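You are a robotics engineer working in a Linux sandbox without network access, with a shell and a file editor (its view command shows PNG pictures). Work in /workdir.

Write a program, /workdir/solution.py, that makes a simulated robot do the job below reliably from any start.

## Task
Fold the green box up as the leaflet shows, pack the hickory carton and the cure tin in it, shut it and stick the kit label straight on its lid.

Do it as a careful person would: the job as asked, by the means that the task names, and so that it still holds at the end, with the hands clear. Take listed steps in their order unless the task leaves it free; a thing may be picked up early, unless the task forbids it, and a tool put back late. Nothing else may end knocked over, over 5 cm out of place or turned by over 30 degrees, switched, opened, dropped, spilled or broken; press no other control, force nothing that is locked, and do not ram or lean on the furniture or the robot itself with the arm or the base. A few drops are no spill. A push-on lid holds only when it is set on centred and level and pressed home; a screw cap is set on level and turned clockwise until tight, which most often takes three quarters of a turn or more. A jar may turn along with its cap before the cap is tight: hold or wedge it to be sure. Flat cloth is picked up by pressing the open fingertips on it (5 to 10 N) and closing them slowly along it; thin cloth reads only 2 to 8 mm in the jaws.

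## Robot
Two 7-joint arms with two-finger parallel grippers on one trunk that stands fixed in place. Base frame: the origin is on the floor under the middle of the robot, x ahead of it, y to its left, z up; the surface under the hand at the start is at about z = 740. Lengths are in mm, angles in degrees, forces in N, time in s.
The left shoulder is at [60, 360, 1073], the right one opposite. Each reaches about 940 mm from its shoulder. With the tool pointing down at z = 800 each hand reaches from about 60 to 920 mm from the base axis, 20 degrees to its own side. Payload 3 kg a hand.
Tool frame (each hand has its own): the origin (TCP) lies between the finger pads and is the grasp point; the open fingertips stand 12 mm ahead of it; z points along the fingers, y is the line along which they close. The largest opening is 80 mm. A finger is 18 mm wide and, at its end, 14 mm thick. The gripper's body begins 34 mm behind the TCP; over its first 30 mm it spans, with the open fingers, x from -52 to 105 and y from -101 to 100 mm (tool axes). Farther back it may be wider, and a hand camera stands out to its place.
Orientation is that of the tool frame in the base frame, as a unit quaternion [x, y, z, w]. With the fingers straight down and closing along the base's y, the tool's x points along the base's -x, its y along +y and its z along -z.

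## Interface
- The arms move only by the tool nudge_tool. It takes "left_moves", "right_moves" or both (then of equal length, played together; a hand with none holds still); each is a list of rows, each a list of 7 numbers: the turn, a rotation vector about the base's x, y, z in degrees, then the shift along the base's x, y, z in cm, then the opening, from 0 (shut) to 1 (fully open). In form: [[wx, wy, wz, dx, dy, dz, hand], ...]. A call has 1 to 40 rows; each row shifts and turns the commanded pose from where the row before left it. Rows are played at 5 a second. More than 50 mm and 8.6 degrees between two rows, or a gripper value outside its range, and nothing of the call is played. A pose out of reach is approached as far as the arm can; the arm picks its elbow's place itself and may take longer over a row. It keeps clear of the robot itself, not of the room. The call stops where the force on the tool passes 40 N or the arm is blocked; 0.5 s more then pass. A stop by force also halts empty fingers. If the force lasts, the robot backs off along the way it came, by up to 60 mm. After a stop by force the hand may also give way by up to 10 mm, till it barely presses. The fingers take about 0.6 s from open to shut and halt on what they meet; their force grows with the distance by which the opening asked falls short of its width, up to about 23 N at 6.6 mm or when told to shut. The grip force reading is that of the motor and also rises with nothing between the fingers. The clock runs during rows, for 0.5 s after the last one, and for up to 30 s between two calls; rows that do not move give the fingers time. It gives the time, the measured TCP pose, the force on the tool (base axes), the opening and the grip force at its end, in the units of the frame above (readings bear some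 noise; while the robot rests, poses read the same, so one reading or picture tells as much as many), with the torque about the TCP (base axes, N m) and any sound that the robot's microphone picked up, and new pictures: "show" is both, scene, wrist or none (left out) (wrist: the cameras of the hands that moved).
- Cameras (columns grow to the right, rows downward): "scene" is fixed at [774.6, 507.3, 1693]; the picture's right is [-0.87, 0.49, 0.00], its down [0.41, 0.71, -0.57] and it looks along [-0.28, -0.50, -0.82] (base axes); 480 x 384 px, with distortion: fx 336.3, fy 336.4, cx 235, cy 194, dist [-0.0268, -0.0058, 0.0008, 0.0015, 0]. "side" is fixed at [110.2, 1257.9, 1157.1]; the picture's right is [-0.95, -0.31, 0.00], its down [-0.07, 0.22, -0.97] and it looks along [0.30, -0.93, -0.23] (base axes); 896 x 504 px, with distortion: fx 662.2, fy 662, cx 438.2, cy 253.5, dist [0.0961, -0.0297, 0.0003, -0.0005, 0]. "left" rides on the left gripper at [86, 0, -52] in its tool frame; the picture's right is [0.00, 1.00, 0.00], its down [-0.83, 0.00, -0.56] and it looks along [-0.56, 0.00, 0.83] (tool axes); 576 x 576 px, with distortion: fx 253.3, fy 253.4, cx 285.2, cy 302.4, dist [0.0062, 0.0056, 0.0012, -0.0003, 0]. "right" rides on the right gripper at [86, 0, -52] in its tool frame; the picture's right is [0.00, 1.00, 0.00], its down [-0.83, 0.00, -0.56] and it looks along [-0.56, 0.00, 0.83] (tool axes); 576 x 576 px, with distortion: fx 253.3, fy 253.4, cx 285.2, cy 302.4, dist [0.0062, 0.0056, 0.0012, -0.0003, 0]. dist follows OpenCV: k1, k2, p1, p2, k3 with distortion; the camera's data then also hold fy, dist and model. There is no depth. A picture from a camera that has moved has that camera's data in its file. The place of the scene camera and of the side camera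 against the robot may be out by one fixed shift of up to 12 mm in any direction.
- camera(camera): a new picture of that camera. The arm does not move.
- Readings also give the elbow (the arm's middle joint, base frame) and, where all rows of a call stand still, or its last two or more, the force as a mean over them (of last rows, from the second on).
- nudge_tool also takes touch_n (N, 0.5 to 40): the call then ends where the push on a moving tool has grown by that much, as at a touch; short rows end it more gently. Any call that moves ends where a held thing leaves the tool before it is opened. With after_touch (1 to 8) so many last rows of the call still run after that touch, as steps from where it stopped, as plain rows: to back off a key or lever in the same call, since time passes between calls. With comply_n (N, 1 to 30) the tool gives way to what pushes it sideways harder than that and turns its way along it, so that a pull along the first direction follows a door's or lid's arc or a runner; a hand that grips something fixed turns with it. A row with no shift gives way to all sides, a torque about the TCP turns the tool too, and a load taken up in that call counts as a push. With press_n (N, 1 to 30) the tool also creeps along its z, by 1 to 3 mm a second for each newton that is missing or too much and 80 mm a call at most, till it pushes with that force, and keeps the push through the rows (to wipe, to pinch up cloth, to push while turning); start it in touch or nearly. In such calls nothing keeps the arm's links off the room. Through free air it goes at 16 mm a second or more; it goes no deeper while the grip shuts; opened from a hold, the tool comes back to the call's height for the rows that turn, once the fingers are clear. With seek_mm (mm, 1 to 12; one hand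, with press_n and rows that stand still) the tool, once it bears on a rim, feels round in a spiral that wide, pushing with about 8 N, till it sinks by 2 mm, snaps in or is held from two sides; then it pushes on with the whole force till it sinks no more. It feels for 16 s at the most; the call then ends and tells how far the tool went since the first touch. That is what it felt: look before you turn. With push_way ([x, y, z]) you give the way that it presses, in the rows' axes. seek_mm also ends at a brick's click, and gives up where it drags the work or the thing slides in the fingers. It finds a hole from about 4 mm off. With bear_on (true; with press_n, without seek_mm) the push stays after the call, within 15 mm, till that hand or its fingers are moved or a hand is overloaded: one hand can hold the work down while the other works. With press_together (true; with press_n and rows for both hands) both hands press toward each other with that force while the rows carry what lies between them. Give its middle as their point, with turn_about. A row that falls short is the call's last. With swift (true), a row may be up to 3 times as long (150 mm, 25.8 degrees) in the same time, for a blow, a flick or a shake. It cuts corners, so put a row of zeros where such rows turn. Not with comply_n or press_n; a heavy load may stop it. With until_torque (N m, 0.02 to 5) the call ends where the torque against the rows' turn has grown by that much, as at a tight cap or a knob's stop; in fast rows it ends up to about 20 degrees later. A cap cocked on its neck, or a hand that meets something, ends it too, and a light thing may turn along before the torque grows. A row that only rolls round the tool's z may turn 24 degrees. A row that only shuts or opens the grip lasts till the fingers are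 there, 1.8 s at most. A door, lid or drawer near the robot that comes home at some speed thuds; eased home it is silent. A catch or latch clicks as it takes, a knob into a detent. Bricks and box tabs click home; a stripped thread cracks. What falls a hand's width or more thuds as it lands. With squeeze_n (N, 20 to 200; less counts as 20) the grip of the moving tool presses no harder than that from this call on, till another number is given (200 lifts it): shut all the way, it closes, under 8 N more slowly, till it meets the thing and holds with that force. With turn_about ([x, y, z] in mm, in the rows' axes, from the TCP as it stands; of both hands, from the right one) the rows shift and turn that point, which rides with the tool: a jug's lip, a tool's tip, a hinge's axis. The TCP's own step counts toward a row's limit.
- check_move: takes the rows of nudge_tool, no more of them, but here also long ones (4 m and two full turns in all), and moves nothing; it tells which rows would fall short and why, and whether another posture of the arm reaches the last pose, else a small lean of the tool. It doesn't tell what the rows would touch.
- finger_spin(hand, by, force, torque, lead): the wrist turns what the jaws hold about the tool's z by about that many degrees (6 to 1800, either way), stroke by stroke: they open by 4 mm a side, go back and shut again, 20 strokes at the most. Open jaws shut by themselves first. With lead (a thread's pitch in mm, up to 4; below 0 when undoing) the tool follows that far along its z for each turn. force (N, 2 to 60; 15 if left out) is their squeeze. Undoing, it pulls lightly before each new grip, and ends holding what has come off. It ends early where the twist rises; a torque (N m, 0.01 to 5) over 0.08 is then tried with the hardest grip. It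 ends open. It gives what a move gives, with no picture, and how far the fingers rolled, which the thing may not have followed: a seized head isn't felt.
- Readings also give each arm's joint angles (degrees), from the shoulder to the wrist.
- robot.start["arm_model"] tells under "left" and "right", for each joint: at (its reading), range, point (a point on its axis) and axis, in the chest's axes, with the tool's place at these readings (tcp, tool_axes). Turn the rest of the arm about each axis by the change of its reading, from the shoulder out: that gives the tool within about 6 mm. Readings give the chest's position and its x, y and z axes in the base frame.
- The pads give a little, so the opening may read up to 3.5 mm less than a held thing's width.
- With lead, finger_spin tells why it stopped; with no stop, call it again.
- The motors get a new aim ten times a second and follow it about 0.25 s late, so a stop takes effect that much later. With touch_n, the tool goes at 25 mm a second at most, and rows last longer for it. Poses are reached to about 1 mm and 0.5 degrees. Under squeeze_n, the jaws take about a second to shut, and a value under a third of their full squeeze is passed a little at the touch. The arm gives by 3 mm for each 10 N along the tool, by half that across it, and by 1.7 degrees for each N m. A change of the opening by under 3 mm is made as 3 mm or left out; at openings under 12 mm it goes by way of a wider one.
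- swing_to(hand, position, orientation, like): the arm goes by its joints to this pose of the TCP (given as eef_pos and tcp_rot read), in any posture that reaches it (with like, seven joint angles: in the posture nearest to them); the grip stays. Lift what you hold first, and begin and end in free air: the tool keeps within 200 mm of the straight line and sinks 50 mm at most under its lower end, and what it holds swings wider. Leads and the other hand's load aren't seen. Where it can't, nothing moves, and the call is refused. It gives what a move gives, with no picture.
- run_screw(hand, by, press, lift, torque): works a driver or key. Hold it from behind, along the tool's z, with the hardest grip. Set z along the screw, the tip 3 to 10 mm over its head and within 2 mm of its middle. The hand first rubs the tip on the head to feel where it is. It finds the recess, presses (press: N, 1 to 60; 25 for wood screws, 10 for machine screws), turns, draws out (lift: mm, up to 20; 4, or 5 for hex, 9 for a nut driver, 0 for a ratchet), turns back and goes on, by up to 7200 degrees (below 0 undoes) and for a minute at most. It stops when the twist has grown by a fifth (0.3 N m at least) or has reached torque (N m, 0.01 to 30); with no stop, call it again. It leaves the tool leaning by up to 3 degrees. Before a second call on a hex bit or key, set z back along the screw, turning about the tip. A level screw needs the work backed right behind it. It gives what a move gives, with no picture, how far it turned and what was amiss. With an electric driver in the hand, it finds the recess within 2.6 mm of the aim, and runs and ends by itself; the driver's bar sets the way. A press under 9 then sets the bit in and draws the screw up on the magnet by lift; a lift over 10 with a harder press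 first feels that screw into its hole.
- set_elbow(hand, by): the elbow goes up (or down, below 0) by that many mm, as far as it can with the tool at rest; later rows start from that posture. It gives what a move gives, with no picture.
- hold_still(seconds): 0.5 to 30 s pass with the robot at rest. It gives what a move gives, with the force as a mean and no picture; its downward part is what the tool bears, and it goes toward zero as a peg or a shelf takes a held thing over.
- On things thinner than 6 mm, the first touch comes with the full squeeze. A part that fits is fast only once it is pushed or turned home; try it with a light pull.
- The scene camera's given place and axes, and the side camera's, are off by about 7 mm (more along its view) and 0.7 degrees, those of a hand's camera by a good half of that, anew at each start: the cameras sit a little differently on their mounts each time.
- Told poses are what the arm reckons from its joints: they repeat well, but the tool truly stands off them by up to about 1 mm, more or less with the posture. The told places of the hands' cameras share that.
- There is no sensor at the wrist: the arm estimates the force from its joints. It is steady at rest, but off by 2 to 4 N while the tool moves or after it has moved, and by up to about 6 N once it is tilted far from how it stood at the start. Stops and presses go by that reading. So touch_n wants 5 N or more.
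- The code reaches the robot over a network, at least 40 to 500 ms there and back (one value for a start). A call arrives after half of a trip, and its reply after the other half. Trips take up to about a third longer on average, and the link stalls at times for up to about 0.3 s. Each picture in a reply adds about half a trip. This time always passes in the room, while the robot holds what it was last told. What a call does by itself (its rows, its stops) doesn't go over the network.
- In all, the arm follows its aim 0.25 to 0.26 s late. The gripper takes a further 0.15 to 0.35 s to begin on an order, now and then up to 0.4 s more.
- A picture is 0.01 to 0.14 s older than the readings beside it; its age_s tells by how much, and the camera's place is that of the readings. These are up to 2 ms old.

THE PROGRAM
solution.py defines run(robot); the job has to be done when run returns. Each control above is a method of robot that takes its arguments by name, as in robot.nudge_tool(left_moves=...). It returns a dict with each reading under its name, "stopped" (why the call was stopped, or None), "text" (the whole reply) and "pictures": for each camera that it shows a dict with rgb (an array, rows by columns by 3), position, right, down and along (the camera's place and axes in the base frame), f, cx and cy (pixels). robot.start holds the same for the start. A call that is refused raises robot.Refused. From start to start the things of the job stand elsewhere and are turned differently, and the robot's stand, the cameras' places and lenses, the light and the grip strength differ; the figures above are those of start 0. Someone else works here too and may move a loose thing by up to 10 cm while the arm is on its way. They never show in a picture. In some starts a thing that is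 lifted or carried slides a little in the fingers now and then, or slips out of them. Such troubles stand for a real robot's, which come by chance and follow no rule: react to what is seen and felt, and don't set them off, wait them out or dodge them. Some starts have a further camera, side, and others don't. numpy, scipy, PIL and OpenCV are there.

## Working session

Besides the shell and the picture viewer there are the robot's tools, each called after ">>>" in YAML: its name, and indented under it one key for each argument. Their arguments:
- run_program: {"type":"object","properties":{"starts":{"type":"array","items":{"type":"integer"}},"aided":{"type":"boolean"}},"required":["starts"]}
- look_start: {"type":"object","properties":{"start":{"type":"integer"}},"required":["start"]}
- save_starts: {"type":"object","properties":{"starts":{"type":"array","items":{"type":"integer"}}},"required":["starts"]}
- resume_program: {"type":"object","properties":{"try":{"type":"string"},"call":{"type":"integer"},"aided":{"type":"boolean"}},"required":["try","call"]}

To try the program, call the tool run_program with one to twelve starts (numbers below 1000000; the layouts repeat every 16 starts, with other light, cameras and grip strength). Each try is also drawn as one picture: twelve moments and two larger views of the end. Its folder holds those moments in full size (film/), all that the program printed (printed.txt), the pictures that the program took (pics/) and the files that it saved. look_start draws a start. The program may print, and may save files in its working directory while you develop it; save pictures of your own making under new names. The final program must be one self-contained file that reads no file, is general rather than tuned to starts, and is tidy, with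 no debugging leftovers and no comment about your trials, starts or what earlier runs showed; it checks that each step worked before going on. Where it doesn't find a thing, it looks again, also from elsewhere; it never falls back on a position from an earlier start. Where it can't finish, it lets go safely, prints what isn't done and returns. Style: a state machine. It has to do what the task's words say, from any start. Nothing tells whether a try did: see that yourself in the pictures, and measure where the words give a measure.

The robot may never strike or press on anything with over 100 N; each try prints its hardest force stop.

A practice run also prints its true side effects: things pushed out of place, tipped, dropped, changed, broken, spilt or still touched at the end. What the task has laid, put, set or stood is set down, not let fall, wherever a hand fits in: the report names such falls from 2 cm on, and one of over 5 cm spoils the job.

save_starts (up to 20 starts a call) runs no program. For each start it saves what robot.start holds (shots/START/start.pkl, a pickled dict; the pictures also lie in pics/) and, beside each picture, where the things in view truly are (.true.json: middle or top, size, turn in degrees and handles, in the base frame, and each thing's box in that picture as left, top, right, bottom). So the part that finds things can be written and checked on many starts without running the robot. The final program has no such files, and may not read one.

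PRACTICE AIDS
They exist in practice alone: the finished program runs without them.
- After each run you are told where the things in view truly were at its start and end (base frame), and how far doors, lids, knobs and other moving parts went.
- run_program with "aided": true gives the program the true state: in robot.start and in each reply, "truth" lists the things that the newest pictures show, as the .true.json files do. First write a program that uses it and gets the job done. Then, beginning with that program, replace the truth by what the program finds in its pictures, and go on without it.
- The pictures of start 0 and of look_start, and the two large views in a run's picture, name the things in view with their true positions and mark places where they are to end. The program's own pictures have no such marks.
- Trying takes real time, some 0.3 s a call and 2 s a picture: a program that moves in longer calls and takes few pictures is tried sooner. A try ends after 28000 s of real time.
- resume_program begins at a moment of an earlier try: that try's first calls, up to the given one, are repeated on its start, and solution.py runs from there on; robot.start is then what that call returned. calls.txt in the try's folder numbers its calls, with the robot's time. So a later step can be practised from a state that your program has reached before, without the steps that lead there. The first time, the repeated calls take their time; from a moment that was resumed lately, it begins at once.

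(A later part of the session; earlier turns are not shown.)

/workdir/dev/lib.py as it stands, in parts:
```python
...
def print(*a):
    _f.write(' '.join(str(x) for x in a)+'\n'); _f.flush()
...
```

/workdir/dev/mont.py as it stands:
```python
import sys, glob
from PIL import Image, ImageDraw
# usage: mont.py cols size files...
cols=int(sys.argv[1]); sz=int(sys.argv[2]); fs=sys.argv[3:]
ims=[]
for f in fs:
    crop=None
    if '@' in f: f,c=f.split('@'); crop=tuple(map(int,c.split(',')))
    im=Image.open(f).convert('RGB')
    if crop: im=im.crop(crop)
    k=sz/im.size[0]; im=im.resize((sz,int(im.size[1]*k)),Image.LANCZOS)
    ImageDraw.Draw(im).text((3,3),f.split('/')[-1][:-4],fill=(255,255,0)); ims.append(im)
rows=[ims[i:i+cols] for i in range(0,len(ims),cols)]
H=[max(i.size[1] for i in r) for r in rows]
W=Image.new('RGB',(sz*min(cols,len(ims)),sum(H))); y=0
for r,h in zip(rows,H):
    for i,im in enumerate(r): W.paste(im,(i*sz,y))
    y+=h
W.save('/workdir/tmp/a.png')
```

```bash
cd /workdir; ls; ls dev runs; cat dev/lib.py; cat mk.sh last.sh; cat dev/e7.py
```

```text
__pycache__
dev
last.sh
mk.sh
pics
runs
shots
solution.py
start0
tmp
dev:
e1.py
e2.py
e3.py
e4.py
e5.py
e6.py
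e7.py
lib.py
mont.py

runs:
002_start3
003_start1
004_start1
005_start1
006_start1
007_start1
008_start1
009_start1
010_start1
011_start1
012_start1
013_start1
014_start1
015_start1
016_start1
017_start1
import numpy as np, os, pickle, time
from scipy.spatial.transform import Rotation as Rot, Slerp
np.set_printoptions(precision=1, suppress=True, linewidth=200, formatter={'float': lambda x: '%.1f' % x, 'int': str})
A = lambda *a: np.array(a if len(a) > 1 else a[0], float)
def unit(v):
    v = A(v); return v/np.linalg.norm(v)
def frame(z, x):
    z = unit(z); x = A(x); x = unit(x - z*(x@z))
    return Rot.from_matrix(np.c_[x, np.cross(z, x), z])
def rot(axis, deg): return Rot.from_rotvec(unit(axis)*deg, degrees=True)
X, Y, Z = np.eye(3)
sind = lambda a: np.sin(np.radians(a)); cosd = lambda a: np.cos(np.radians(a))
SHORT = {'front wall':'F','back wall':'B','lid':'lid','tuck flap':'tuck','left front ear':'LFe','right front ear':'RFe','left back ear':'LBe','right back ear':'RBe',
 'left outer wall':'LO','right outer wall':'RO','left wall top':'LT','right wall top':'RT','left inner wall':'LI','right inner wall':'RI','left lid wing':'Lw','right lid wing':'Rw'}
_f = open('log.txt', 'w')
def print(*a):
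    _f.write(' '.join(str(x) for x in a)+'\n'); _f.flush()
class Bot:
    def __init__(s, robot):
        s.robot = robot; s.r = robot.start; s.n = 0
        s.op = {h: min(1, max(0, s.r[h+'_finger_gap']/80)) for h in ('left', 'right')}
        for h in s.op:
            if s.r[h+'_finger_gap'] < 1.5: s.op[h] = 0
        s.truth = {}; s.note(s.r)
        s.c = A(0,0,0); s.B = Rot.identity()
    def note(s, r):
        s.r = r
        s.fresh = {t['name']: t for t in r.get('truth') or []}
        s.truth.update(s.fresh)
    def box_from_truth(s):
        b = s.truth['green box']; s.c = A(b['centre'][0], b['centre'][1], 740); 
        ys = []
        yaw = b['yaw']
        s.B = rot(Z, yaw)
    def pose(s, h):
        return s.B.inv().apply(A(s.r[h+'_eef_pos'])-s.c), s.B.inv()*Rot.from_quat(s.r[h+'_tcp_rot'])
    def tip(s, h):
        p, R = s.pose(h); return p + R.apply([0,0,12])
    def force(s, h): return s.B.inv().apply(s.r[h+'_force'])
    def rows(s, left=None, right=None, step=30, ang=7):
        ways = {h: w for h, w in (('left', left), ('right', right)) if w}
        n = max(len(w) for w in ways.values())
        cur = {h: s.pose(h) for h in ways}; op = dict(s.op); out = {h: [] for h in ways}
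        for i in range(n):
            seg = {}; k = 1
            for h, w in ways.items():
                wp = w[min(i, len(w)-1)]
                p = cur[h][0] if wp[0] is None else A(wp[0]); R = cur[h][1] if len(wp) < 2 or wp[1] is None else wp[1]
                o = wp[2] if len(wp) > 2 and wp[2] is not None else op[h]
                d = s.B.apply(p-cur[h][0]); rv = s.B.apply((R*cur[h][1].inv()).as_rotvec(degrees=True))
                seg[h] = (d, rv, o); cur[h] = (p, R); op[h] = o
                k = max(k, int(np.ceil(np.linalg.norm(d)/step)), int(np.ceil(np.linalg.norm(rv)/ang)))
            for h, (d, rv, o) in seg.items():
                out[h] += [[float(x) for x in list(rv/k)+list(d/k/10)+[o]]]*k
        return out, op
    def go(s, left=None, right=None, step=30, ang=7, tag='', **kw):
        out, op = s.rows(left, right, step, ang)
        n = len(next(iter(out.values())))
        for i in range(0, n, 40):
            k = dict(kw)
            if i+40 < n: k.pop('show', None)
            r = s.robot.nudge_tool(**{h+'_moves': v[i:i+40] for h, v in out.items()}, **k)
            s.n += 1; s.note(r)
            if r['stopped']: break
        s.op = op
        s.log(tag, out.keys())
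        return r
    def call(s, name, **kw):
        r = getattr(s.robot, name)(**kw); s.n += 1
        if name != 'check_move' and 'left_eef_pos' in r: s.note(r)
        return r
    def look(s, cam):
        r = s.robot.camera(camera=cam); s.n += 1
        s.fresh = {t['name']: t for t in r.get('truth') or []}; s.truth.update(s.fresh)
        return r
    def angles(s):
        return ' '.join('%s=%.0f' % (v, s.fresh['green box '+k]['now']) for k, v in SHORT.items() if 'green box '+k in s.fresh and abs(s.fresh['green box '+k]['now']) > 0.5) or '-'
    def log(s, tag, hands=('left', 'right')):
        r = s.r; t = '#%d %s t=%.0f' % (s.n, tag, r['time_s'])
        for h in hands:
            t += ' | %s tip%s F%s M%s g%.1f/%.0f' % (h[0], s.tip(h), s.force(h), (s.B.inv().apply(r[h+'_wrist_torque'])*1000).astype(int), r[h+'_finger_gap'], r[h+'_finger_force'])
        if r['stopped']: t += ' TOUCH' if 'as much as was asked' in r['stopped'] else ' STOP: ' + str(r['stopped'])[:200]
        extra = [l for l in r['text'].split('\n') if not l.startswith(('left_', 'right_', 'time_s', 'chest', 'left joints', 'right joints', 'stops so far')) and l.strip() and l != r['stopped']]
        if extra: t += ' || ' + ' / '.join(extra)[:300]
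        b = s.fresh.get('green box')
        print(t, '##', s.angles(), ('box %s yaw %.0f tilt %s' % (s.B.inv().apply(A(b['centre'])-s.c), b['yaw'], b['tilt'])) if b else '')
def T(tip, R, op=None):
    """waypoint from the middle of the fingertips"""
    return (A(tip) - R.apply([0,0,12]), R, op)
def part(b, name):
    t = b.truth['green box '+name]
    return b.B.inv().apply(A(t['pivot'])-b.c), b.B.inv().apply(t['axis']), t['now']
#!/bin/bash
cd /workdir; cat dev/lib.py "$@" > solution.py; python3 -m py_compile solution.py
#!/bin/bash
ls -d /workdir/runs/* | sort -V | tail -1
def run(robot):
    b = Bot(robot); b.box_from_truth(); b.B = rot(Z, -86.7)
    RR = rot(Y,30)*frame(-Z, -X); RL = frame(-Z, -X)
    b.go(left=[T((-262,0,120), RL, 0)], right=[T((60,0,120), RR, 1)], step=45)
    b.go(left=[T((-262,0,8), RL, 0)], right=[T((60,0,14), RR, 1)], step=45)
    b.go(right=[T((60,0,-5), RR, 1)], step=2, touch_n=5, tag='touch card')
    b.go(right=[(None,)]*5, press_n=20, push_way=[0,0,-1], bear_on=True, tag='bear')
    b.go(left=[T((-262,0,-5), RL, 0)], step=2, touch_n=5, tag='touch table')
    z0 = b.tip('left')[2]
    b.go(left=[T((-255,0,z0+0.3), RL, 0)], tag='edge')
    w = [float(x) for x in b.B.apply(X)]
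    b.go(left=[(None,)]*5, press_n=6, push_way=w, tag='press')
    for k in range(8):
        p, R = b.pose('left')
        b.go(left=[(p+A(0.3*k,0,5), RL)], step=2.5, press_n=6, push_way=w, tag='lift')
    b.look('side')
```

View /workdir/start0/pics/000_scene.png

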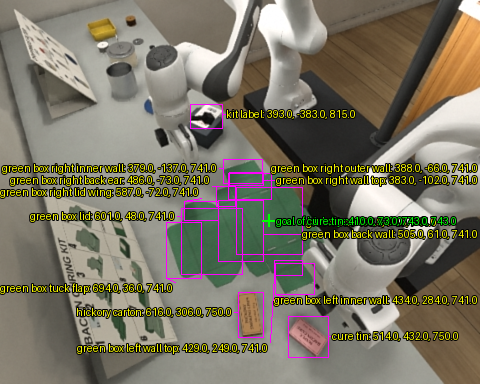

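```bash
cd /workdir; ls shots/1 shots/1/pics 2>/dev/null; python3 - <<'E'
import json,glob
f=sorted(glob.glob('shots/1/**/*scene*.true.json',recursive=True))[0]
d=json.load(open(f))
for t in (d if isinstance(d,list) else d.get('things',d)): print(t)
E
cat runs/017_start1/log.txt | cut -c1-260; ls runs/017_start1 runs/017_start1/pics; cat runs/017_start1/printed.txt | head -50
```

```text
shots/1:
pics
start.pkl

shots/1/pics:
000_left.json
000_left.png
000_left.true.json
000_right.json
000_right.png
000_right.true.json
000_scene.json
000_scene.png
000_scene.true.json
000_side.json
000_side.png
000_side.true.json
{'name': 'green box', 'centre': [488.0, 8.0, 741.0], 'size': [216.0, 133.0, 3.0], 'yaw': -87.0, 'tilt': 0, 'foot_top_z': [740.0, 743.0], 'box': [118, 215, 245, 307]}
{'name': 'hickory carton', 'centre': [673.0, 294.0, 750.0], 'size': [110.0, 52.0, 21.0], 'yaw': -88.0, 'tilt': 0, 'foot_top_z': [740.0, 761.0], 'box': [151, 142, 196, 174]}
{'name': 'green box inside', 'top': [492.0, 8.0, 743.0], 'size': [172.0, 106.0], 'yaw': -87.0}
{'name': 'cure tin', 'centre': [503.0, 460.0, 750.0], 'size': [90.0, 54.0, 21.0], 'yaw': -61.0, 'tilt': 0, 'foot_top_z': [740.0, 761.0], 'box': [55, 142, 100, 166]}
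{'name': 'kit label', 'centre': [603.0, -306.0, 815.0], 'size': [76.0, 114.0, 0.0], 'yaw': -118.0, 'tilt': 0, 'foot_top_z': [814.0, 816.0], 'box': [312, 273, 400, 321]}
{'name': 'label feeder', 'centre': [626.0, -318.0, 777.0], 'size': [120.0, 118.0, 75.0], 'yaw': -118.0, 'tilt': 0, 'foot_top_z': [740.0, 815.0], 'box': [323, 263, 423, 359]}
{'name': 'green box left inner wall', 'centre': [476.0, 220.0, 741.0], 'handles': [[475.0, 244.0, 741.0]], 'moves': 'turns', 'axis': [1.0, 0.06, 0.0], 'pivot': [478.0, 188.0, 741.0], 'now': 0.0, 'shut_open': [90.0, 0.0], 'box': [85, 189, 150, 226]}
{'name': 'green box left wall top', 'centre': [478.0, 185.0, 741.0], 'moves': 'turns', 'axis': [1.0, 0.06, 0.0], 'pivot': [479.0, 181.0, 741.0], 'now': 0.0, 'shut_open': [90.0, 0.0], 'box': [100, 201, 153, 228]}
{'name': 'green box right back ear', 'centre': [594.0, -121.0, 741.0], 'handles': [[591.0, -146.0, 741.0]], 'moves': 'turns', 'axis': [-1.0, -0.06, 0.0], 'pivot': [594.0, -91.0, 741.0], 'now': 0.0, 'shut_open': [90.0, 0.0], 'box': [245, 252, 286, 285]}
{'name': 'green box right lid wing', 'centre': [693.0, -102.0, 741.0], 'handles': [[708.0, -125.0, 741.0]], 'moves': 'turns', 'axis': [-1.0, -0.06, 0.0], 'pivot': [689.0, -78.0, 741.0], 'now': 0.0, 'shut_open': [90.0, 0.0], 'box': [266, 222, 322, 253]}
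{'name': 'green box left outer wall', 'centre': [480.0, 149.0, 741.0], 'moves': 'turns', 'axis': [1.0, 0.06, 0.0], 'pivot': [482.0, 116.0, 741.0], 'now': 0.0, 'shut_open': [90.0, 0.0], 'box': [100, 202, 172, 245]}
{'name': 'green box right inner wall', 'centre': [501.0, -204.0, 741.0], 'handles': [[502.0, -228.0, 741.0]], 'moves': 'turns', 'axis': [-1.0, -0.06, 0.0], 'pivot': [499.0, -172.0, 741.0], 'now': 0.0, 'shut_open': [90.0, 0.0], 'box': [218, 291, 298, 354]}
{'name': 'green box right wall top', 'centre': [499.0, -169.0, 741.0], 'moves': 'turns', 'axis': [-1.0, -0.06, 0.0], 'pivot': [498.0, -165.0, 741.0], 'now': 0.0, 'shut_open': [90.0, 0.0], 'box': [216, 288, 273, 331]}
{'name': 'green box left front ear', 'centre': [383.0, 137.0, 741.0], 'handles': [[386.0, 162.0, 741.0]], 'moves': 'turns', 'axis': [1.0, 0.06, 0.0], 'pivot': [383.0, 107.0, 741.0], 'now': -0.0, 'shut_open': [90.0, 0.0], 'box': [81, 231, 118, 261]}
{'name': 'green box right outer wall', 'centre': [497.0, -133.0, 741.0], 'moves': 'turns', 'axis': [-1.0, -0.06, 0.0], 'pivot': [495.0, -100.0, 741.0], 'now': 0.0, 'shut_open': [90.0, 0.0], 'box': [189, 269, 272, 331]}
{'name': 'green box left back ear', 'centre': [578.0, 148.0, 741.0], 'handles': [[573.0, 173.0, 741.0]], 'moves': 'turns', 'axis': [1.0, 0.06, 0.0], 'pivot': [582.0, 118.0, 741.0], 'now': 0.0, 'shut_open': [90.0, 0.0], 'box': [158, 194, 196, 216]}
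#1  t=3 | l tip[-261.7 -0.2 119.8] F[-0.4 -1.2 1.5] M[146 -238 -10] g0.0/34 | r tip[60.6 -0.4 119.1] F[1.7 0.5 1.9] M[-117 227 -140] g80.1/0 ## - box [0.0 0.0 1.0] yaw -87 tilt 0
#2  t=4 | l tip[-262.5 -0.4 7.7] F[-1.1 -0.1 0.7] M[-29 -338 50] g0.0/34 | r tip[60.5 0.2 14.1] F[-0.2 -0.5 1.8] M[36 118 -110] g80.1/0 ## - box [0.0 0.0 1.0] yaw -87 tilt 0
#3 touch card t=6 | r tip[59.4 0.5 7.7] F[0.1 -1.5 3.2] M[49 -2 -100] g80.1/0 TOUCH ## - box [0.1 1.0 2.0] yaw -87 tilt 0
#4 bear t=8 | r tip[59.4 0.7 7.4] F[0.6 -5.0 18.2] M[-62 -36 -150] g80.1/0 ## - box [0.1 1.0 1.0] yaw -87 tilt 0
#5 touch table t=10 | l tip[-262.3 -0.2 0.6] F[-2.4 -1.5 -0.2] M[160 -339 20] g0.0/34 TOUCH ## - box [0.1 1.0 1.0] yaw -87 tilt 0
#6 edge t=10 | l tip[-254.8 -0.1 0.9] F[-2.1 -1.5 -1.0] M[157 -389 10] g0.0/34 ## - box [0.1 1.0 1.0] yaw -87 tilt 0
#7 press t=12 | l tip[-252.0 -0.5 0.4] F[-4.4 -1.9 -0.3] M[30 -342 0] g0.0/34 ## - box [0.1 1.0 1.0] yaw -87 tilt 0
#8 lift t=13 | l tip[-252.0 -0.2 5.7] F[-4.3 -0.5 -0.9] M[-29 -158 -70] g0.0/34 ## LO=2 box [0.1 1.0 1.0] yaw -87 tilt 0
#9 lift t=14 | l tip[-250.0 -0.3 10.7] F[0.1 0.5 0.0] M[-87 -305 -100] g0.0/35 ## LT=1 LI=1 box [0.1 1.0 1.0] yaw -87 tilt 0
#10 lift t=15 | l tip[-243.4 0.0 15.8] F[-0.4 1.0 1.8] M[-133 -222 -40] g0.0/34 ## LT=1 LI=1 box [0.1 1.0 1.0] yaw -87 tilt 0
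#11 lift t=17 | l tip[-237.7 -0.3 20.5] F[-1.0 0.4 0.8] M[-40 -358 -70] g0.0/34 ## LT=1 LI=1 box [0.1 1.0 1.0] yaw -87 tilt 0
#12 lift t=18 | l tip[-234.5 -0.5 26.6] F[-1.4 -1.5 -0.7] M[349 -360 -190] g0.0/34 ## LT=1 LI=1 box [0.1 1.0 1.0] yaw -87 tilt 0
#13 lift t=19 | l tip[-231.1 -0.6 31.3] F[-0.6 -1.8 0.9] M[335 -269 -220] g0.0/34 ## LT=1 LI=1 box [0.1 1.0 1.0] yaw -87 tilt 0
#14 lift t=20 | l tip[-225.9 -1.0 36.7] F[-1.6 -0.2 -0.4] M[142 -488 -40] g0.0/34 ## LT=1 LI=1 box [0.1 1.0 1.0] yaw -87 tilt 0
#15 lift t=21 | l tip[-222.2 -0.5 41.3] F[-1.4 0.2 -0.9] M[-168 -491 -110] g0.0/34 ## LT=1 LI=1 box [0.1 1.0 1.0] yaw -87 tilt 0
runs/017_start1:
calls.txt
film
film.png
log.txt
pics
printed.txt
solution.py

runs/017_start1/pics:
000_left.json
000_left.png
000_right.json
000_right.png
000_scene.json
000_scene.png
000_side.json
000_side.png
019_side.json
019_side.png
```

```bash
cd /workdir; for i in 1 2 3 4 5 6; do echo "== e$i"; cat dev/e$i.py; done; cat runs/013_start1/log.txt | cut -c1-250
```

```text
== e1
def run(robot):
    b = Bot(robot)
    # left hand posed, right camera looks at it
    RL = frame(-Z, Y)
    b.go(left=[((560,150,950), RL, 0.0)], right=[((560,-200,1000), frame(-Z,-Y), 1.0)])
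    RC = frame([0,cosd(34),sind(34)*-1*-1*0-0], [0,0,1])
    # camera axis level: tool pitched
    z = A(0,cosd(34),sind(34)); RC = frame(z, [0,-sind(34),cosd(34)])
    RC = frame([0,sind(50),-cosd(50)],[0,-cosd(50),-sind(50)])
    b.go(right=[((560,0,1010), RC, 1.0)], show='both')
    b.go(left=[((560,150,950), frame(-Z,-X), 0.0)], right=[(None,)], show='wrist')
    b.go(left=[((560,150,950), frame(-Z,-X), 1.0)], right=[((560,40,1000), RC, 1.0)], show='wrist')
    b.go(left=[((560,150,950), RL, 0.0)], right=[(None,)], show='wrist')
    b.go(left=[((560,150,950), RL, 0.5)], right=[(None,)], show='wrist')
    print(b.r['text'])
    r = b.look('side'); print(r.keys(), r['text'])
    r = b.call('check_move', right_moves=[[0,0,0,0,20,0,1]]); print(r)
    r = b.call('check_move', right_moves=[[0,0,0,0,1,0,1]]*20); print(r)
== e2
def run(robot):
    b = Bot(robot); b.box_from_truth(); b.B = rot(Z, -86.7)
    RL = frame(-Z + 0.2*X, -X); RR = frame(-Z, X)
    b.go(left=[T((-70,20,120), RL, 0)], right=[T((70,-155,120), RR, 0)], step=45)
    b.go(left=[T((-70,20,15), RL, 0)], right=[T((70,-155,15), RR, 0)], step=45, show='both')
    b.go(right=[T((70,-155,-5), RR, 0)], step=2, touch_n=5, tag='touch table')
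    z0 = b.tip('right')[2]
    b.go(right=[(None,)], tag='still')
    b.go(right=[T((70,-155,3), RR, 0)], tag='up')
    b.go(left=[T((-70,20,-5), RL, 0)], step=2, touch_n=5, tag='touch card')
    b.go(left=[(None,)]*5, press_n=15, bear_on=True, tag='bear')
    b.go(right=[T((70,-155,0.7), RR, 0)], tag='down')
    b.go(right=[T((70,-135,0.7), RR, 0)], step=1, touch_n=5, tag='touch edge', show='wrist')
    for k in range(4):
        p, R = b.pose('right')
        b.go(right=[(p+A(0,0.5*k,5), RR)], step=1, press_n=6, push_way=[float(x) for x in b.B.apply(Y)], tag='lift', show='wrist')
    b.look('side')
== e3
def run(robot):
    b = Bot(robot); b.box_from_truth(); b.B = rot(Z, -86.7)
    RL = frame(-Z + 0.4*X, -X); R0 = frame(-Z, X)
    RR = rot(X, 1.5)*R0
    v0 = -131.6+40-3
    b.go(left=[T((-130,-70,120), RL, 1)], right=[T((40,v0,120), RR, 1)], step=45)
    b.go(right=[T((40,v0,10), RR, 1)], step=45)
    b.go(right=[T((40,v0,-5), RR, 1)], step=2, touch_n=5, tag='touch')
    dn = [0,0,-1]
    b.go(right=[(None,)]*4, press_n=15, push_way=dn, tag='press')
    for g in (75, 70, 65):
        b.go(right=[(None,None,g/80)]*4, press_n=15, push_way=dn, tag='close')
    p, R = b.pose('right')
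    sg = np.sign(R.apply(Y)@Y)
    piv = p + R.apply([0, sg*(32+13), 12])
    for k in range(6):
        p, R = b.pose('right')
        Q = rot(X, -3 if k < 3 else -6)
        if k in (1,3): g -= 3.5
        b.go(right=[(piv+Q.apply(p-piv), Q*R, g/80)], ang=1, press_n=15, push_way=dn, tag='roll')
        if k in (0, 2, 5): b.look('left')
    b.go(right=[(None,None,1)]*4, tag='open')
    p, R = b.pose('right')
    b.go(right=[(p+A(0,-20,20),)], tag='away')
== e4
def run(robot):
    b = Bot(robot); b.box_from_truth(); b.B = rot(Z, -86.7)
    RL = rot(Y,-25)*frame(-Z, X)
    U = 75
    b.go(left=[T((-80,0,120), RL, 1)], right=[T((U,-150,120), frame(-Z, X), 0)], step=45)
    b.go(left=[T((-80,0,14), RL, 1)], step=45)
    b.go(left=[T((-80,0,-5), RL, 1)], step=2, touch_n=5, tag='touch card')
    b.go(left=[(None,)]*5, press_n=28, push_way=[0,0,-1], bear_on=True, tag='bear')
    for name, RR, op, off in (('outer', frame(-Z, X), 0, (0,13.5,0)), ('xface', frame(-Z,-Y), 0, (0,9,0)), ('pad', rot(X,2.6)*frame(-Z,X), 1, (0,-40,-1.8))):
        off = A(off)
        pv, ax, now = part(b, 'front wall')
        vh = pv[1] + ax[1]/ax[0]*(U-pv[0])
        print(name, pv, ax*100, now, vh)
        P = lambda a, r: A(U, vh-r*cosd(a), 0.5+r*sind(a))-off
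        b.go(right=[T(P(0,70)+60*Z, RR, op), T(P(0,70)+6*Z, RR, op)], step=45)
        b.go(right=[T(P(0,70)-6*Z, RR, op)], step=2, touch_n=5, tag='touch table')
        dz = b.tip('right')[2] - P(0,70)[2]
        b.go(right=[T(P(0,70)+dz*Z, RR, op), T(P(0,63)+dz*Z, RR, op)], step=4, tag='push')
        b.go(right=[T(P(a,62.5)+dz*Z, RR, op) for a in (4,8,12,16,20)], tag='arc')
        b.go(right=[(None,)]*5, tag='wait')
        b.go(right=[T(P(a,62.5)+dz*Z, RR, op) for a in (25,30,35,40)], tag='arc')
        b.go(right=[T(P(40,62.5)-35*Y, RR, op)], tag='away')
== e5
def run(robot):
    b = Bot(robot); b.c = A(488,8,740); b.B = rot(Z, -86.7)
    print(b.r['text'])
    for rows in ([[0,0,0,0.5,0,0,0]], [[0,0,0,-0.5,0,0,0]], [[0,0,0,0,0.5,0,0]], [[0,0,0,0,-0.5,0,0]], [[0,0,0,0,0,0.5,0]], [[0,0,0,0,0,5,0]]):
        print(rows, b.call('check_move', right_moves=rows)['text'])
    b.look('side'); b.look('scene'); b.look('left')
== e6
def run(robot):
    b = Bot(robot); b.c = A(410,-1,740); b.B = rot(Z, -86.3)
    RL = rot(Y,-40)*frame(-Z, X)
    b.go(left=[T((-15,10,40), RL, 0.7), T((-15,10,15), RL, 0.7)], step=45)
    b.go(left=[T((-15,10,-5), RL, 0.7)], step=2, touch_n=5, tag='touch card')
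    b.go(left=[(None,)]*5, press_n=20, push_way=[0,0,-1], bear_on=True, tag='bear')
    RR = rot(Z, 35)*rot(X, 45)*frame(-Z, Y)
    U = 60
    b.go(right=[T((U,-175,100), RR, 0), T((U,-175,0), RR, 0), T((U,-145,-26), RR, 0), T((U,-122,-26), RR, 0)], step=45)
    print(b.r['right_joint angles'])
    b.go(right=[T((U,-122,0), RR, 0)], step=4)
    def P(a, r=45): return A(U, -66.6-r*cosd(a)-12*sind(a), 1.5+r*sind(a)-12*cosd(a))
    for top in (40, 60, 80):
        b.go(right=[T(P(a), RR, 0) for a in range(20, top+1, 10)], step=5, tag='up %d' % top)
        b.go(right=[T(P(a), RR, 0) for a in range(top-10, 9, -10)], tag='back')
    b.go(right=[T((U,-175,0), RR, 0), T((U+40,-175,100), RR, 0)])
    b.look('side')
#1  t=48 | l tip[-75.6 15.5 15.0] F[-0.1 -2.2 2.1] M[214 -94 50] g80.1/0 ## - box [0.0 0.0 1.0] yaw -86 tilt 0
#2 touch card t=49 | l tip[-74.8 15.6 8.5] F[-0.4 -1.7 2.3] M[84 64 -10] g80.1/0 TOUCH ## - box [0.0 0.0 1.0] yaw -86 tilt 0
#3 bear t=51 | l tip[-74.8 15.6 8.2] F[-2.4 -6.9 25.0] M[-16 51 20] g80.1/0 ## - box [0.0 0.0 1.0] yaw -86 tilt 0
#4  t=56 | r tip[70.3 -118.6 -22.1] F[3.6 -7.7 -0.5] M[231 175 -280] g0.0/33 ## F=2 box [-1.5 7.1 1.0] yaw -84 tilt 0
[-2.4, -98.6, 140.5, 152.4, 157.0, 34.4, -203.6]
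#5 z-18 t=57 | r tip[70.5 -118.5 -18.8] F[2.6 -4.7 -1.1] M[60 156 -220] g0.0/33 ## F=5 box [-1.5 7.1 1.0] yaw -84 tilt 0
#6 z-14 t=58 | r tip[69.5 -117.9 -13.8] F[3.2 -5.0 -0.9] M[88 124 -220] g0.0/33 ## F=9 box [-1.5 7.1 1.0] yaw -84 tilt 0
#7 z-10 t=58 | r tip[69.7 -117.0 -9.4] F[0.5 -3.7 -1.6] M[21 178 -210] g0.0/33 ## F=12 box [-1.5 7.1 1.0] yaw -83 tilt 0
#8 z-6 t=59 | r tip[69.7 -118.2 -5.6] F[0.6 -4.4 -1.5] M[23 48 -330] g0.0/33 ## F=13 box [-1.5 7.1 2.0] yaw -83 tilt 0
#9 z-2 t=60 | r tip[70.1 -118.2 -3.4] F[-0.6 -3.7 -2.3] M[40 7 -370] g0.0/33 ## F=13 box [-1.5 7.1 2.0] yaw -83 tilt 0
#10 z4 t=61 | r tip[69.9 -117.1 5.4] F[-0.7 -2.7 -2.8] M[134 71 -240] g0.0/33 ## F=17 LBe=1 LO=1 Lw=1 box [-1.5 8.1 4.0] yaw -83 tilt 1
#11 z10 t=62 | r tip[69.7 -118.7 9.9] F[-0.5 -2.3 -4.3] M[78 135 -250] g0.0/33 ## F=17 LBe=2 LO=2 Lw=2 box [-1.5 7.1 5.0] yaw -83 tilt 2
#12 z0 t=63 | r tip[70.7 -119.0 0.3] F[0.7 -4.5 -0.5] M[-264 97 -130] g0.0/33 ## F=15 LBe=1 LO=1 Lw=1 box [-1.5 7.1 1.0] yaw -83 tilt 0
#13 z-14 t=63 | r tip[70.5 -118.2 -13.5] F[3.4 -7.8 3.3] M[-162 -29 -260] g0.0/33 ## F=4 LBe=1 LO=1 Lw=1 box [-1.5 8.1 1.0] yaw -83 tilt 0
#14 up 30 t=65 | r tip[68.4 -110.9 10.4] F[-1.5 -2.6 -4.0] M[-19 1 -180] g0.0/33 ## F=20 LBe=2 LO=2 Lw=1 box [-2.3 11.2 5.0] yaw -82 tilt 2
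#15 back t=66 | r tip[71.8 -111.5 -15.2] F[-1.3 -0.9 1.7] M[-89 15 -240] g0.0/33 STOP: stopped in row 4 (left hand): the force on the tool passed its limit at 40 N (the readings are from after the stop); the commanded pose is now the measured one ## 
#16 wait t=69 | r tip[71.5 -112.0 -15.4] F[-1.4 -0.9 1.5] M[-69 14 -230] g0.0/33 ## F=4 LBe=1 Lw=1 box [-3.2 13.2 1.0] yaw -81 tilt 0
#17 up 60 t=71 | r tip[70.5 -102.2 32.8] F[2.0 -6.5 -1.1] M[33 57 -400] g0.0/33 ## F=21 B=1 LFe=3 LBe=6 LO=7 Lw=4 box [-2.8 18.2 15.0] yaw -79 tilt 7
#18 back t=73 | r tip[69.7 -106.7 -19.1] F[-1.1 -2.3 2.6] M[-15 -89 -240] g0.0/33 ## F=7 LFe=1 LBe=1 LO=1 Lw=1 box [-3.0 16.2 1.0] yaw -80 tilt 0
#19 wait t=76 | r tip[69.8 -106.8 -19.0] F[-0.9 -2.3 2.4] M[-5 -79 -230] g0.0/33 ## F=7 LFe=1 LBe=1 LO=1 Lw=1 box [-3.0 16.2 1.0] yaw -80 tilt 0
#20 up 90 t=78 | r tip[71.1 -82.1 46.5] F[4.4 -6.0 0.1] M[-61 -26 -230] g0.0/33 ## F=36 B=1 LFe=1 LBe=5 LO=5 Lw=3 box [-5.1 29.4 12.0] yaw -75 tilt 5
#21 back t=81 | r tip[68.4 -107.3 -20.3] F[0.1 -0.8 1.8] M[-110 -2 -100] g0.0/33 ## F=13 LFe=1 LBe=1 Lw=1 box [-4.2 27.3 1.0] yaw -75 tilt 0
#22 wait t=83 | r tip[68.6 -107.2 -20.1] F[0.1 -0.8 1.8] M[-119 7 -100] g0.0/33 ## F=13 LFe=1 LBe=1 Lw=1 box [-4.2 27.3 1.0] yaw -75 tilt 0
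```

```bash
cd /workdir; python3 - <<'E'
import json,glob
for s in range(16):
    T={}
    for f in glob.glob('shots/%d/pics/*.true.json'%s):
        for t in json.load(open(f)): T[t['name']]=t
    g=lambda n: ('(%4d,%4d,%3d y%4d)'%(*T[n]['centre'],T[n]['yaw'])) if n in T else '-'
    print(s, 'box',g('green box'),'carton',g('hickory carton'),'tin',g('cure tin'),'label',g('kit label'),'feeder',g('label feeder'), 'side' if glob.glob('shots/%d/pics/*side.png'%s) else '')
print([k for k in T])
E
python3 - <<'E'
import pickle
s=pickle.load(open('/workdir/shots/1/start.pkl','rb'))
print(s.keys()); 
import pprint; pprint.pprint(s['arm_model'],width=200,compact=True)
E
```

```text
dict_keys(['stopped', 'text', 'time_s', 'left_eef_pos', 'left_tcp_rot', 'left_force', 'left_wrist_torque', 'left_finger_gap', 'left_finger_force', 'left_joint angles', 'left_elbow', 'right_eef_pos', 'right_tcp_rot', 'right_force', 'right_wrist_torque', 'right_finger_gap', 'right_finger_force', 'right_joint angles', 'right_elbow', 'chest position', 'chest axes', 'pictures', 'arm_model'])
{'left': {'at': [3.92, -26.93, 3.72, 149.17, 2.02, 57.69, 6.19],
          'axis': [[0.0, 0.0, -1.0], [0.0684, 0.9977, 0.0], [0.4518, -0.031, -0.8916], [0.1259, 0.9916, 0.0294], [-0.8406, 0.0909, 0.534], [0.1073, 0.9942, -0.0004], [-0.0005, 0.0005, 1.0]],
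          'point': [[60.0, 360.0, 0.0], [60.0, 360.0, 0.0], [-82.8, 369.8, 281.7], [-9.9, 359.4, 319.0], [356.3, 316.9, 183.7], [356.3, 316.9, 183.7], [443.9, 307.4, 76.7]],
          'range': [[-164.0, 164.0], [-99.0, 99.0], [-164.0, 164.0], [6.0, 174.0], [-164.0, 164.0], [-33.0, 179.0], [-209.0, 119.0]],
          'slides': [False, False, False, False, False, False, False],
          'tcp': [443.9, 307.4, -23.3],
          'tool_axes': [[-1.0, -0.0005, -0.0005], [-0.0005, 1.0, -0.0005], [0.0005, -0.0005, -1.0]]},
 'right': {'at': [10.03, 9.58, 4.86, 107.02, -0.9, 63.38, 15.15],
           'axis': [[0.0, 0.0, 1.0], [-0.1741, 0.9847, 0.0], [0.1639, 0.029, 0.9861], [-0.2557, 0.9667, 0.0141], [0.863, 0.2348, -0.4473], [-0.2625, 0.9649, 0.0001], [0.0009, 0.0003, -1.0]],
           'point': [[60.0, -360.0, 0.0], [60.0, -360.0, 0.0], [111.8, -350.8, 311.6], [190.4, -329.9, 297.9], [557.7, -231.3, 199.9], [557.7, -231.3, 199.9], [642.7, -208.1, 93.0]],
           'range': [[-164.0, 164.0], [-99.0, 99.0], [-164.0, 164.0], [6.0, 174.0], [-164.0, 164.0], [-33.0, 179.0], [-209.0, 119.0]],
           'slides': [False, False, False, False, False, False, False],
           'tcp': [642.8, -208.1, -7.0],
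           'tool_axes': [[-1.0, -0.0011, -0.0009], [-0.0011, 1.0, 0.0003], [0.0009, 0.0003, -1.0]]}}Traceback (most recent call last):
  File "<stdin>", line 5, in <module>
TypeError: string indices must be integers, not 'str'
```

```bash
cd /workdir; cat > dev/truth.py <<'E'
import json,glob
def load(f):
    d=json.load(open(f)); return d if isinstance(d,list) else d['things']
def start(s):
    T={}
    for f in glob.glob('/workdir/shots/%d/pics/*.true.json'%s):
        for t in load(f): T[t['name']]=t
    return T
if __name__=='__main__':
    for s in range(16):
        T=start(s)
        g=lambda n: ('(%4d,%4d,%3d y%4d)'%(*T[n]['centre'],T[n]['yaw'])) if n in T else '-'
        print(s, 'box',g('green box'),'carton',g('hickory carton'),'tin',g('cure tin'),'label',g('kit label'),'feeder',g('label feeder'), 'side' if glob.glob('shots/%d/pics/*side.png'%s) else '')
    print([k for k in T])
E
python3 dev/truth.py; python3 dev/mont.py 4 480 shots/{0..15}/pics/000_scene.png
```

```text
0 box ( 406,  74,741 y -97) carton ( 616, 306,750 y-112) tin ( 514, 432,750 y -70) label ( 393,-383,815 y -61) feeder - side
1 box ( 488,   8,741 y -87) carton ( 673, 294,750 y -88) tin ( 503, 460,750 y -61) label ( 603,-306,815 y-118) feeder ( 626,-318,777 y-118) side
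2 box ( 398, 124,741 y-126) carton ( 592, 424,750 y 120) tin ( 334, 430,750 y -97) label ( 327,-272,815 y-113) feeder - side
3 box ( 435, 110,741 y-120) carton ( 671, 349,750 y -95) tin ( 385, 348,750 y  67) label ( 498,-247,815 y-116) feeder ( 521,-258,777 y-116) side
4 box ( 593, 122,742 y 172) carton ( 726, 368,750 y  84) tin ( 550, 325,750 y 117) label ( 553,-361,815 y-128) feeder - side
5 box ( 469,  20,741 y-125) carton ( 438, 367,750 y-105) tin ( 692, 287,750 y -97) label ( 367,-332,815 y -78) feeder ( 393,-326,777 y -78) side
6 box ( 520,  25,741 y -56) carton ( 563, 283,752 y -85) tin ( 508, 396,750 y -11) label ( 519,-405,815 y -93) feeder - side
7 box ( 492, 143,742 y -93) carton ( 733, 451,750 y -71) tin ( 520, 408,752 y -25) label ( 486,-283,815 y-123) feeder - side
8 box ( 512,  53,741 y-118) carton ( 766, 357,750 y 112) tin ( 594, 391,750 y  48) label ( 685,-276,815 y -65) feeder - side
9 box ( 527, -30,742 y -64) carton ( 655, 326,750 y-121) tin ( 513, 360,750 y  60) label ( 452,-319,815 y-111) feeder ( 477,-328,777 y-111) side
10 box ( 510, -61,741 y-108) carton ( 703, 317,750 y -80) tin ( 487, 320,750 y  86) label ( 633,-425,815 y -74) feeder - side
11 box ( 464, -93,741 y-114) carton ( 402, 269,750 y 119) tin ( 523, 375,750 y-172) label ( 452,-461,815 y -85) feeder ( 478,-459,777 y -85) side
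12 box ( 722,  80,742 y  70) carton ( 671, 468,750 y 157) tin ( 503, 339,750 y 119) label ( 699,-276,815 y -54) feeder ( 720,-261,777 y -54) side
13 box ( 557, 101,741 y -84) carton ( 721, 413,750 y -80) tin ( 501, 439,750 y 119) label ( 673,-256,815 y -63) feeder ( 697,-245,777 y -63) side
14 box ( 633,  55,742 y 105) carton ( 707, 597,750 y  52) tin ( 572, 352,750 y -81) label ( 566,-254,815 y -58) feeder ( 588,-241,777 y -58) side
15 box ( 512, -95,742 y  81) carton ( 476, 314,750 y-141) tin ( 389, 196,750 y -91) label ( 573,-451,815 y -89) feeder ( 599,-450,777 y -89) side
['green box', 'hickory carton', 'green box inside', 'cure tin', 'kit label', 'green box left front ear', 'green box left outer wall', 'green box left wall top', 'green box left inner wall', 'green box front wall', 'green box right inner wall', 'green box left back ear', 'green box right wall top', 'green box right outer wall', 'label feeder', 'green box right front ear']
```

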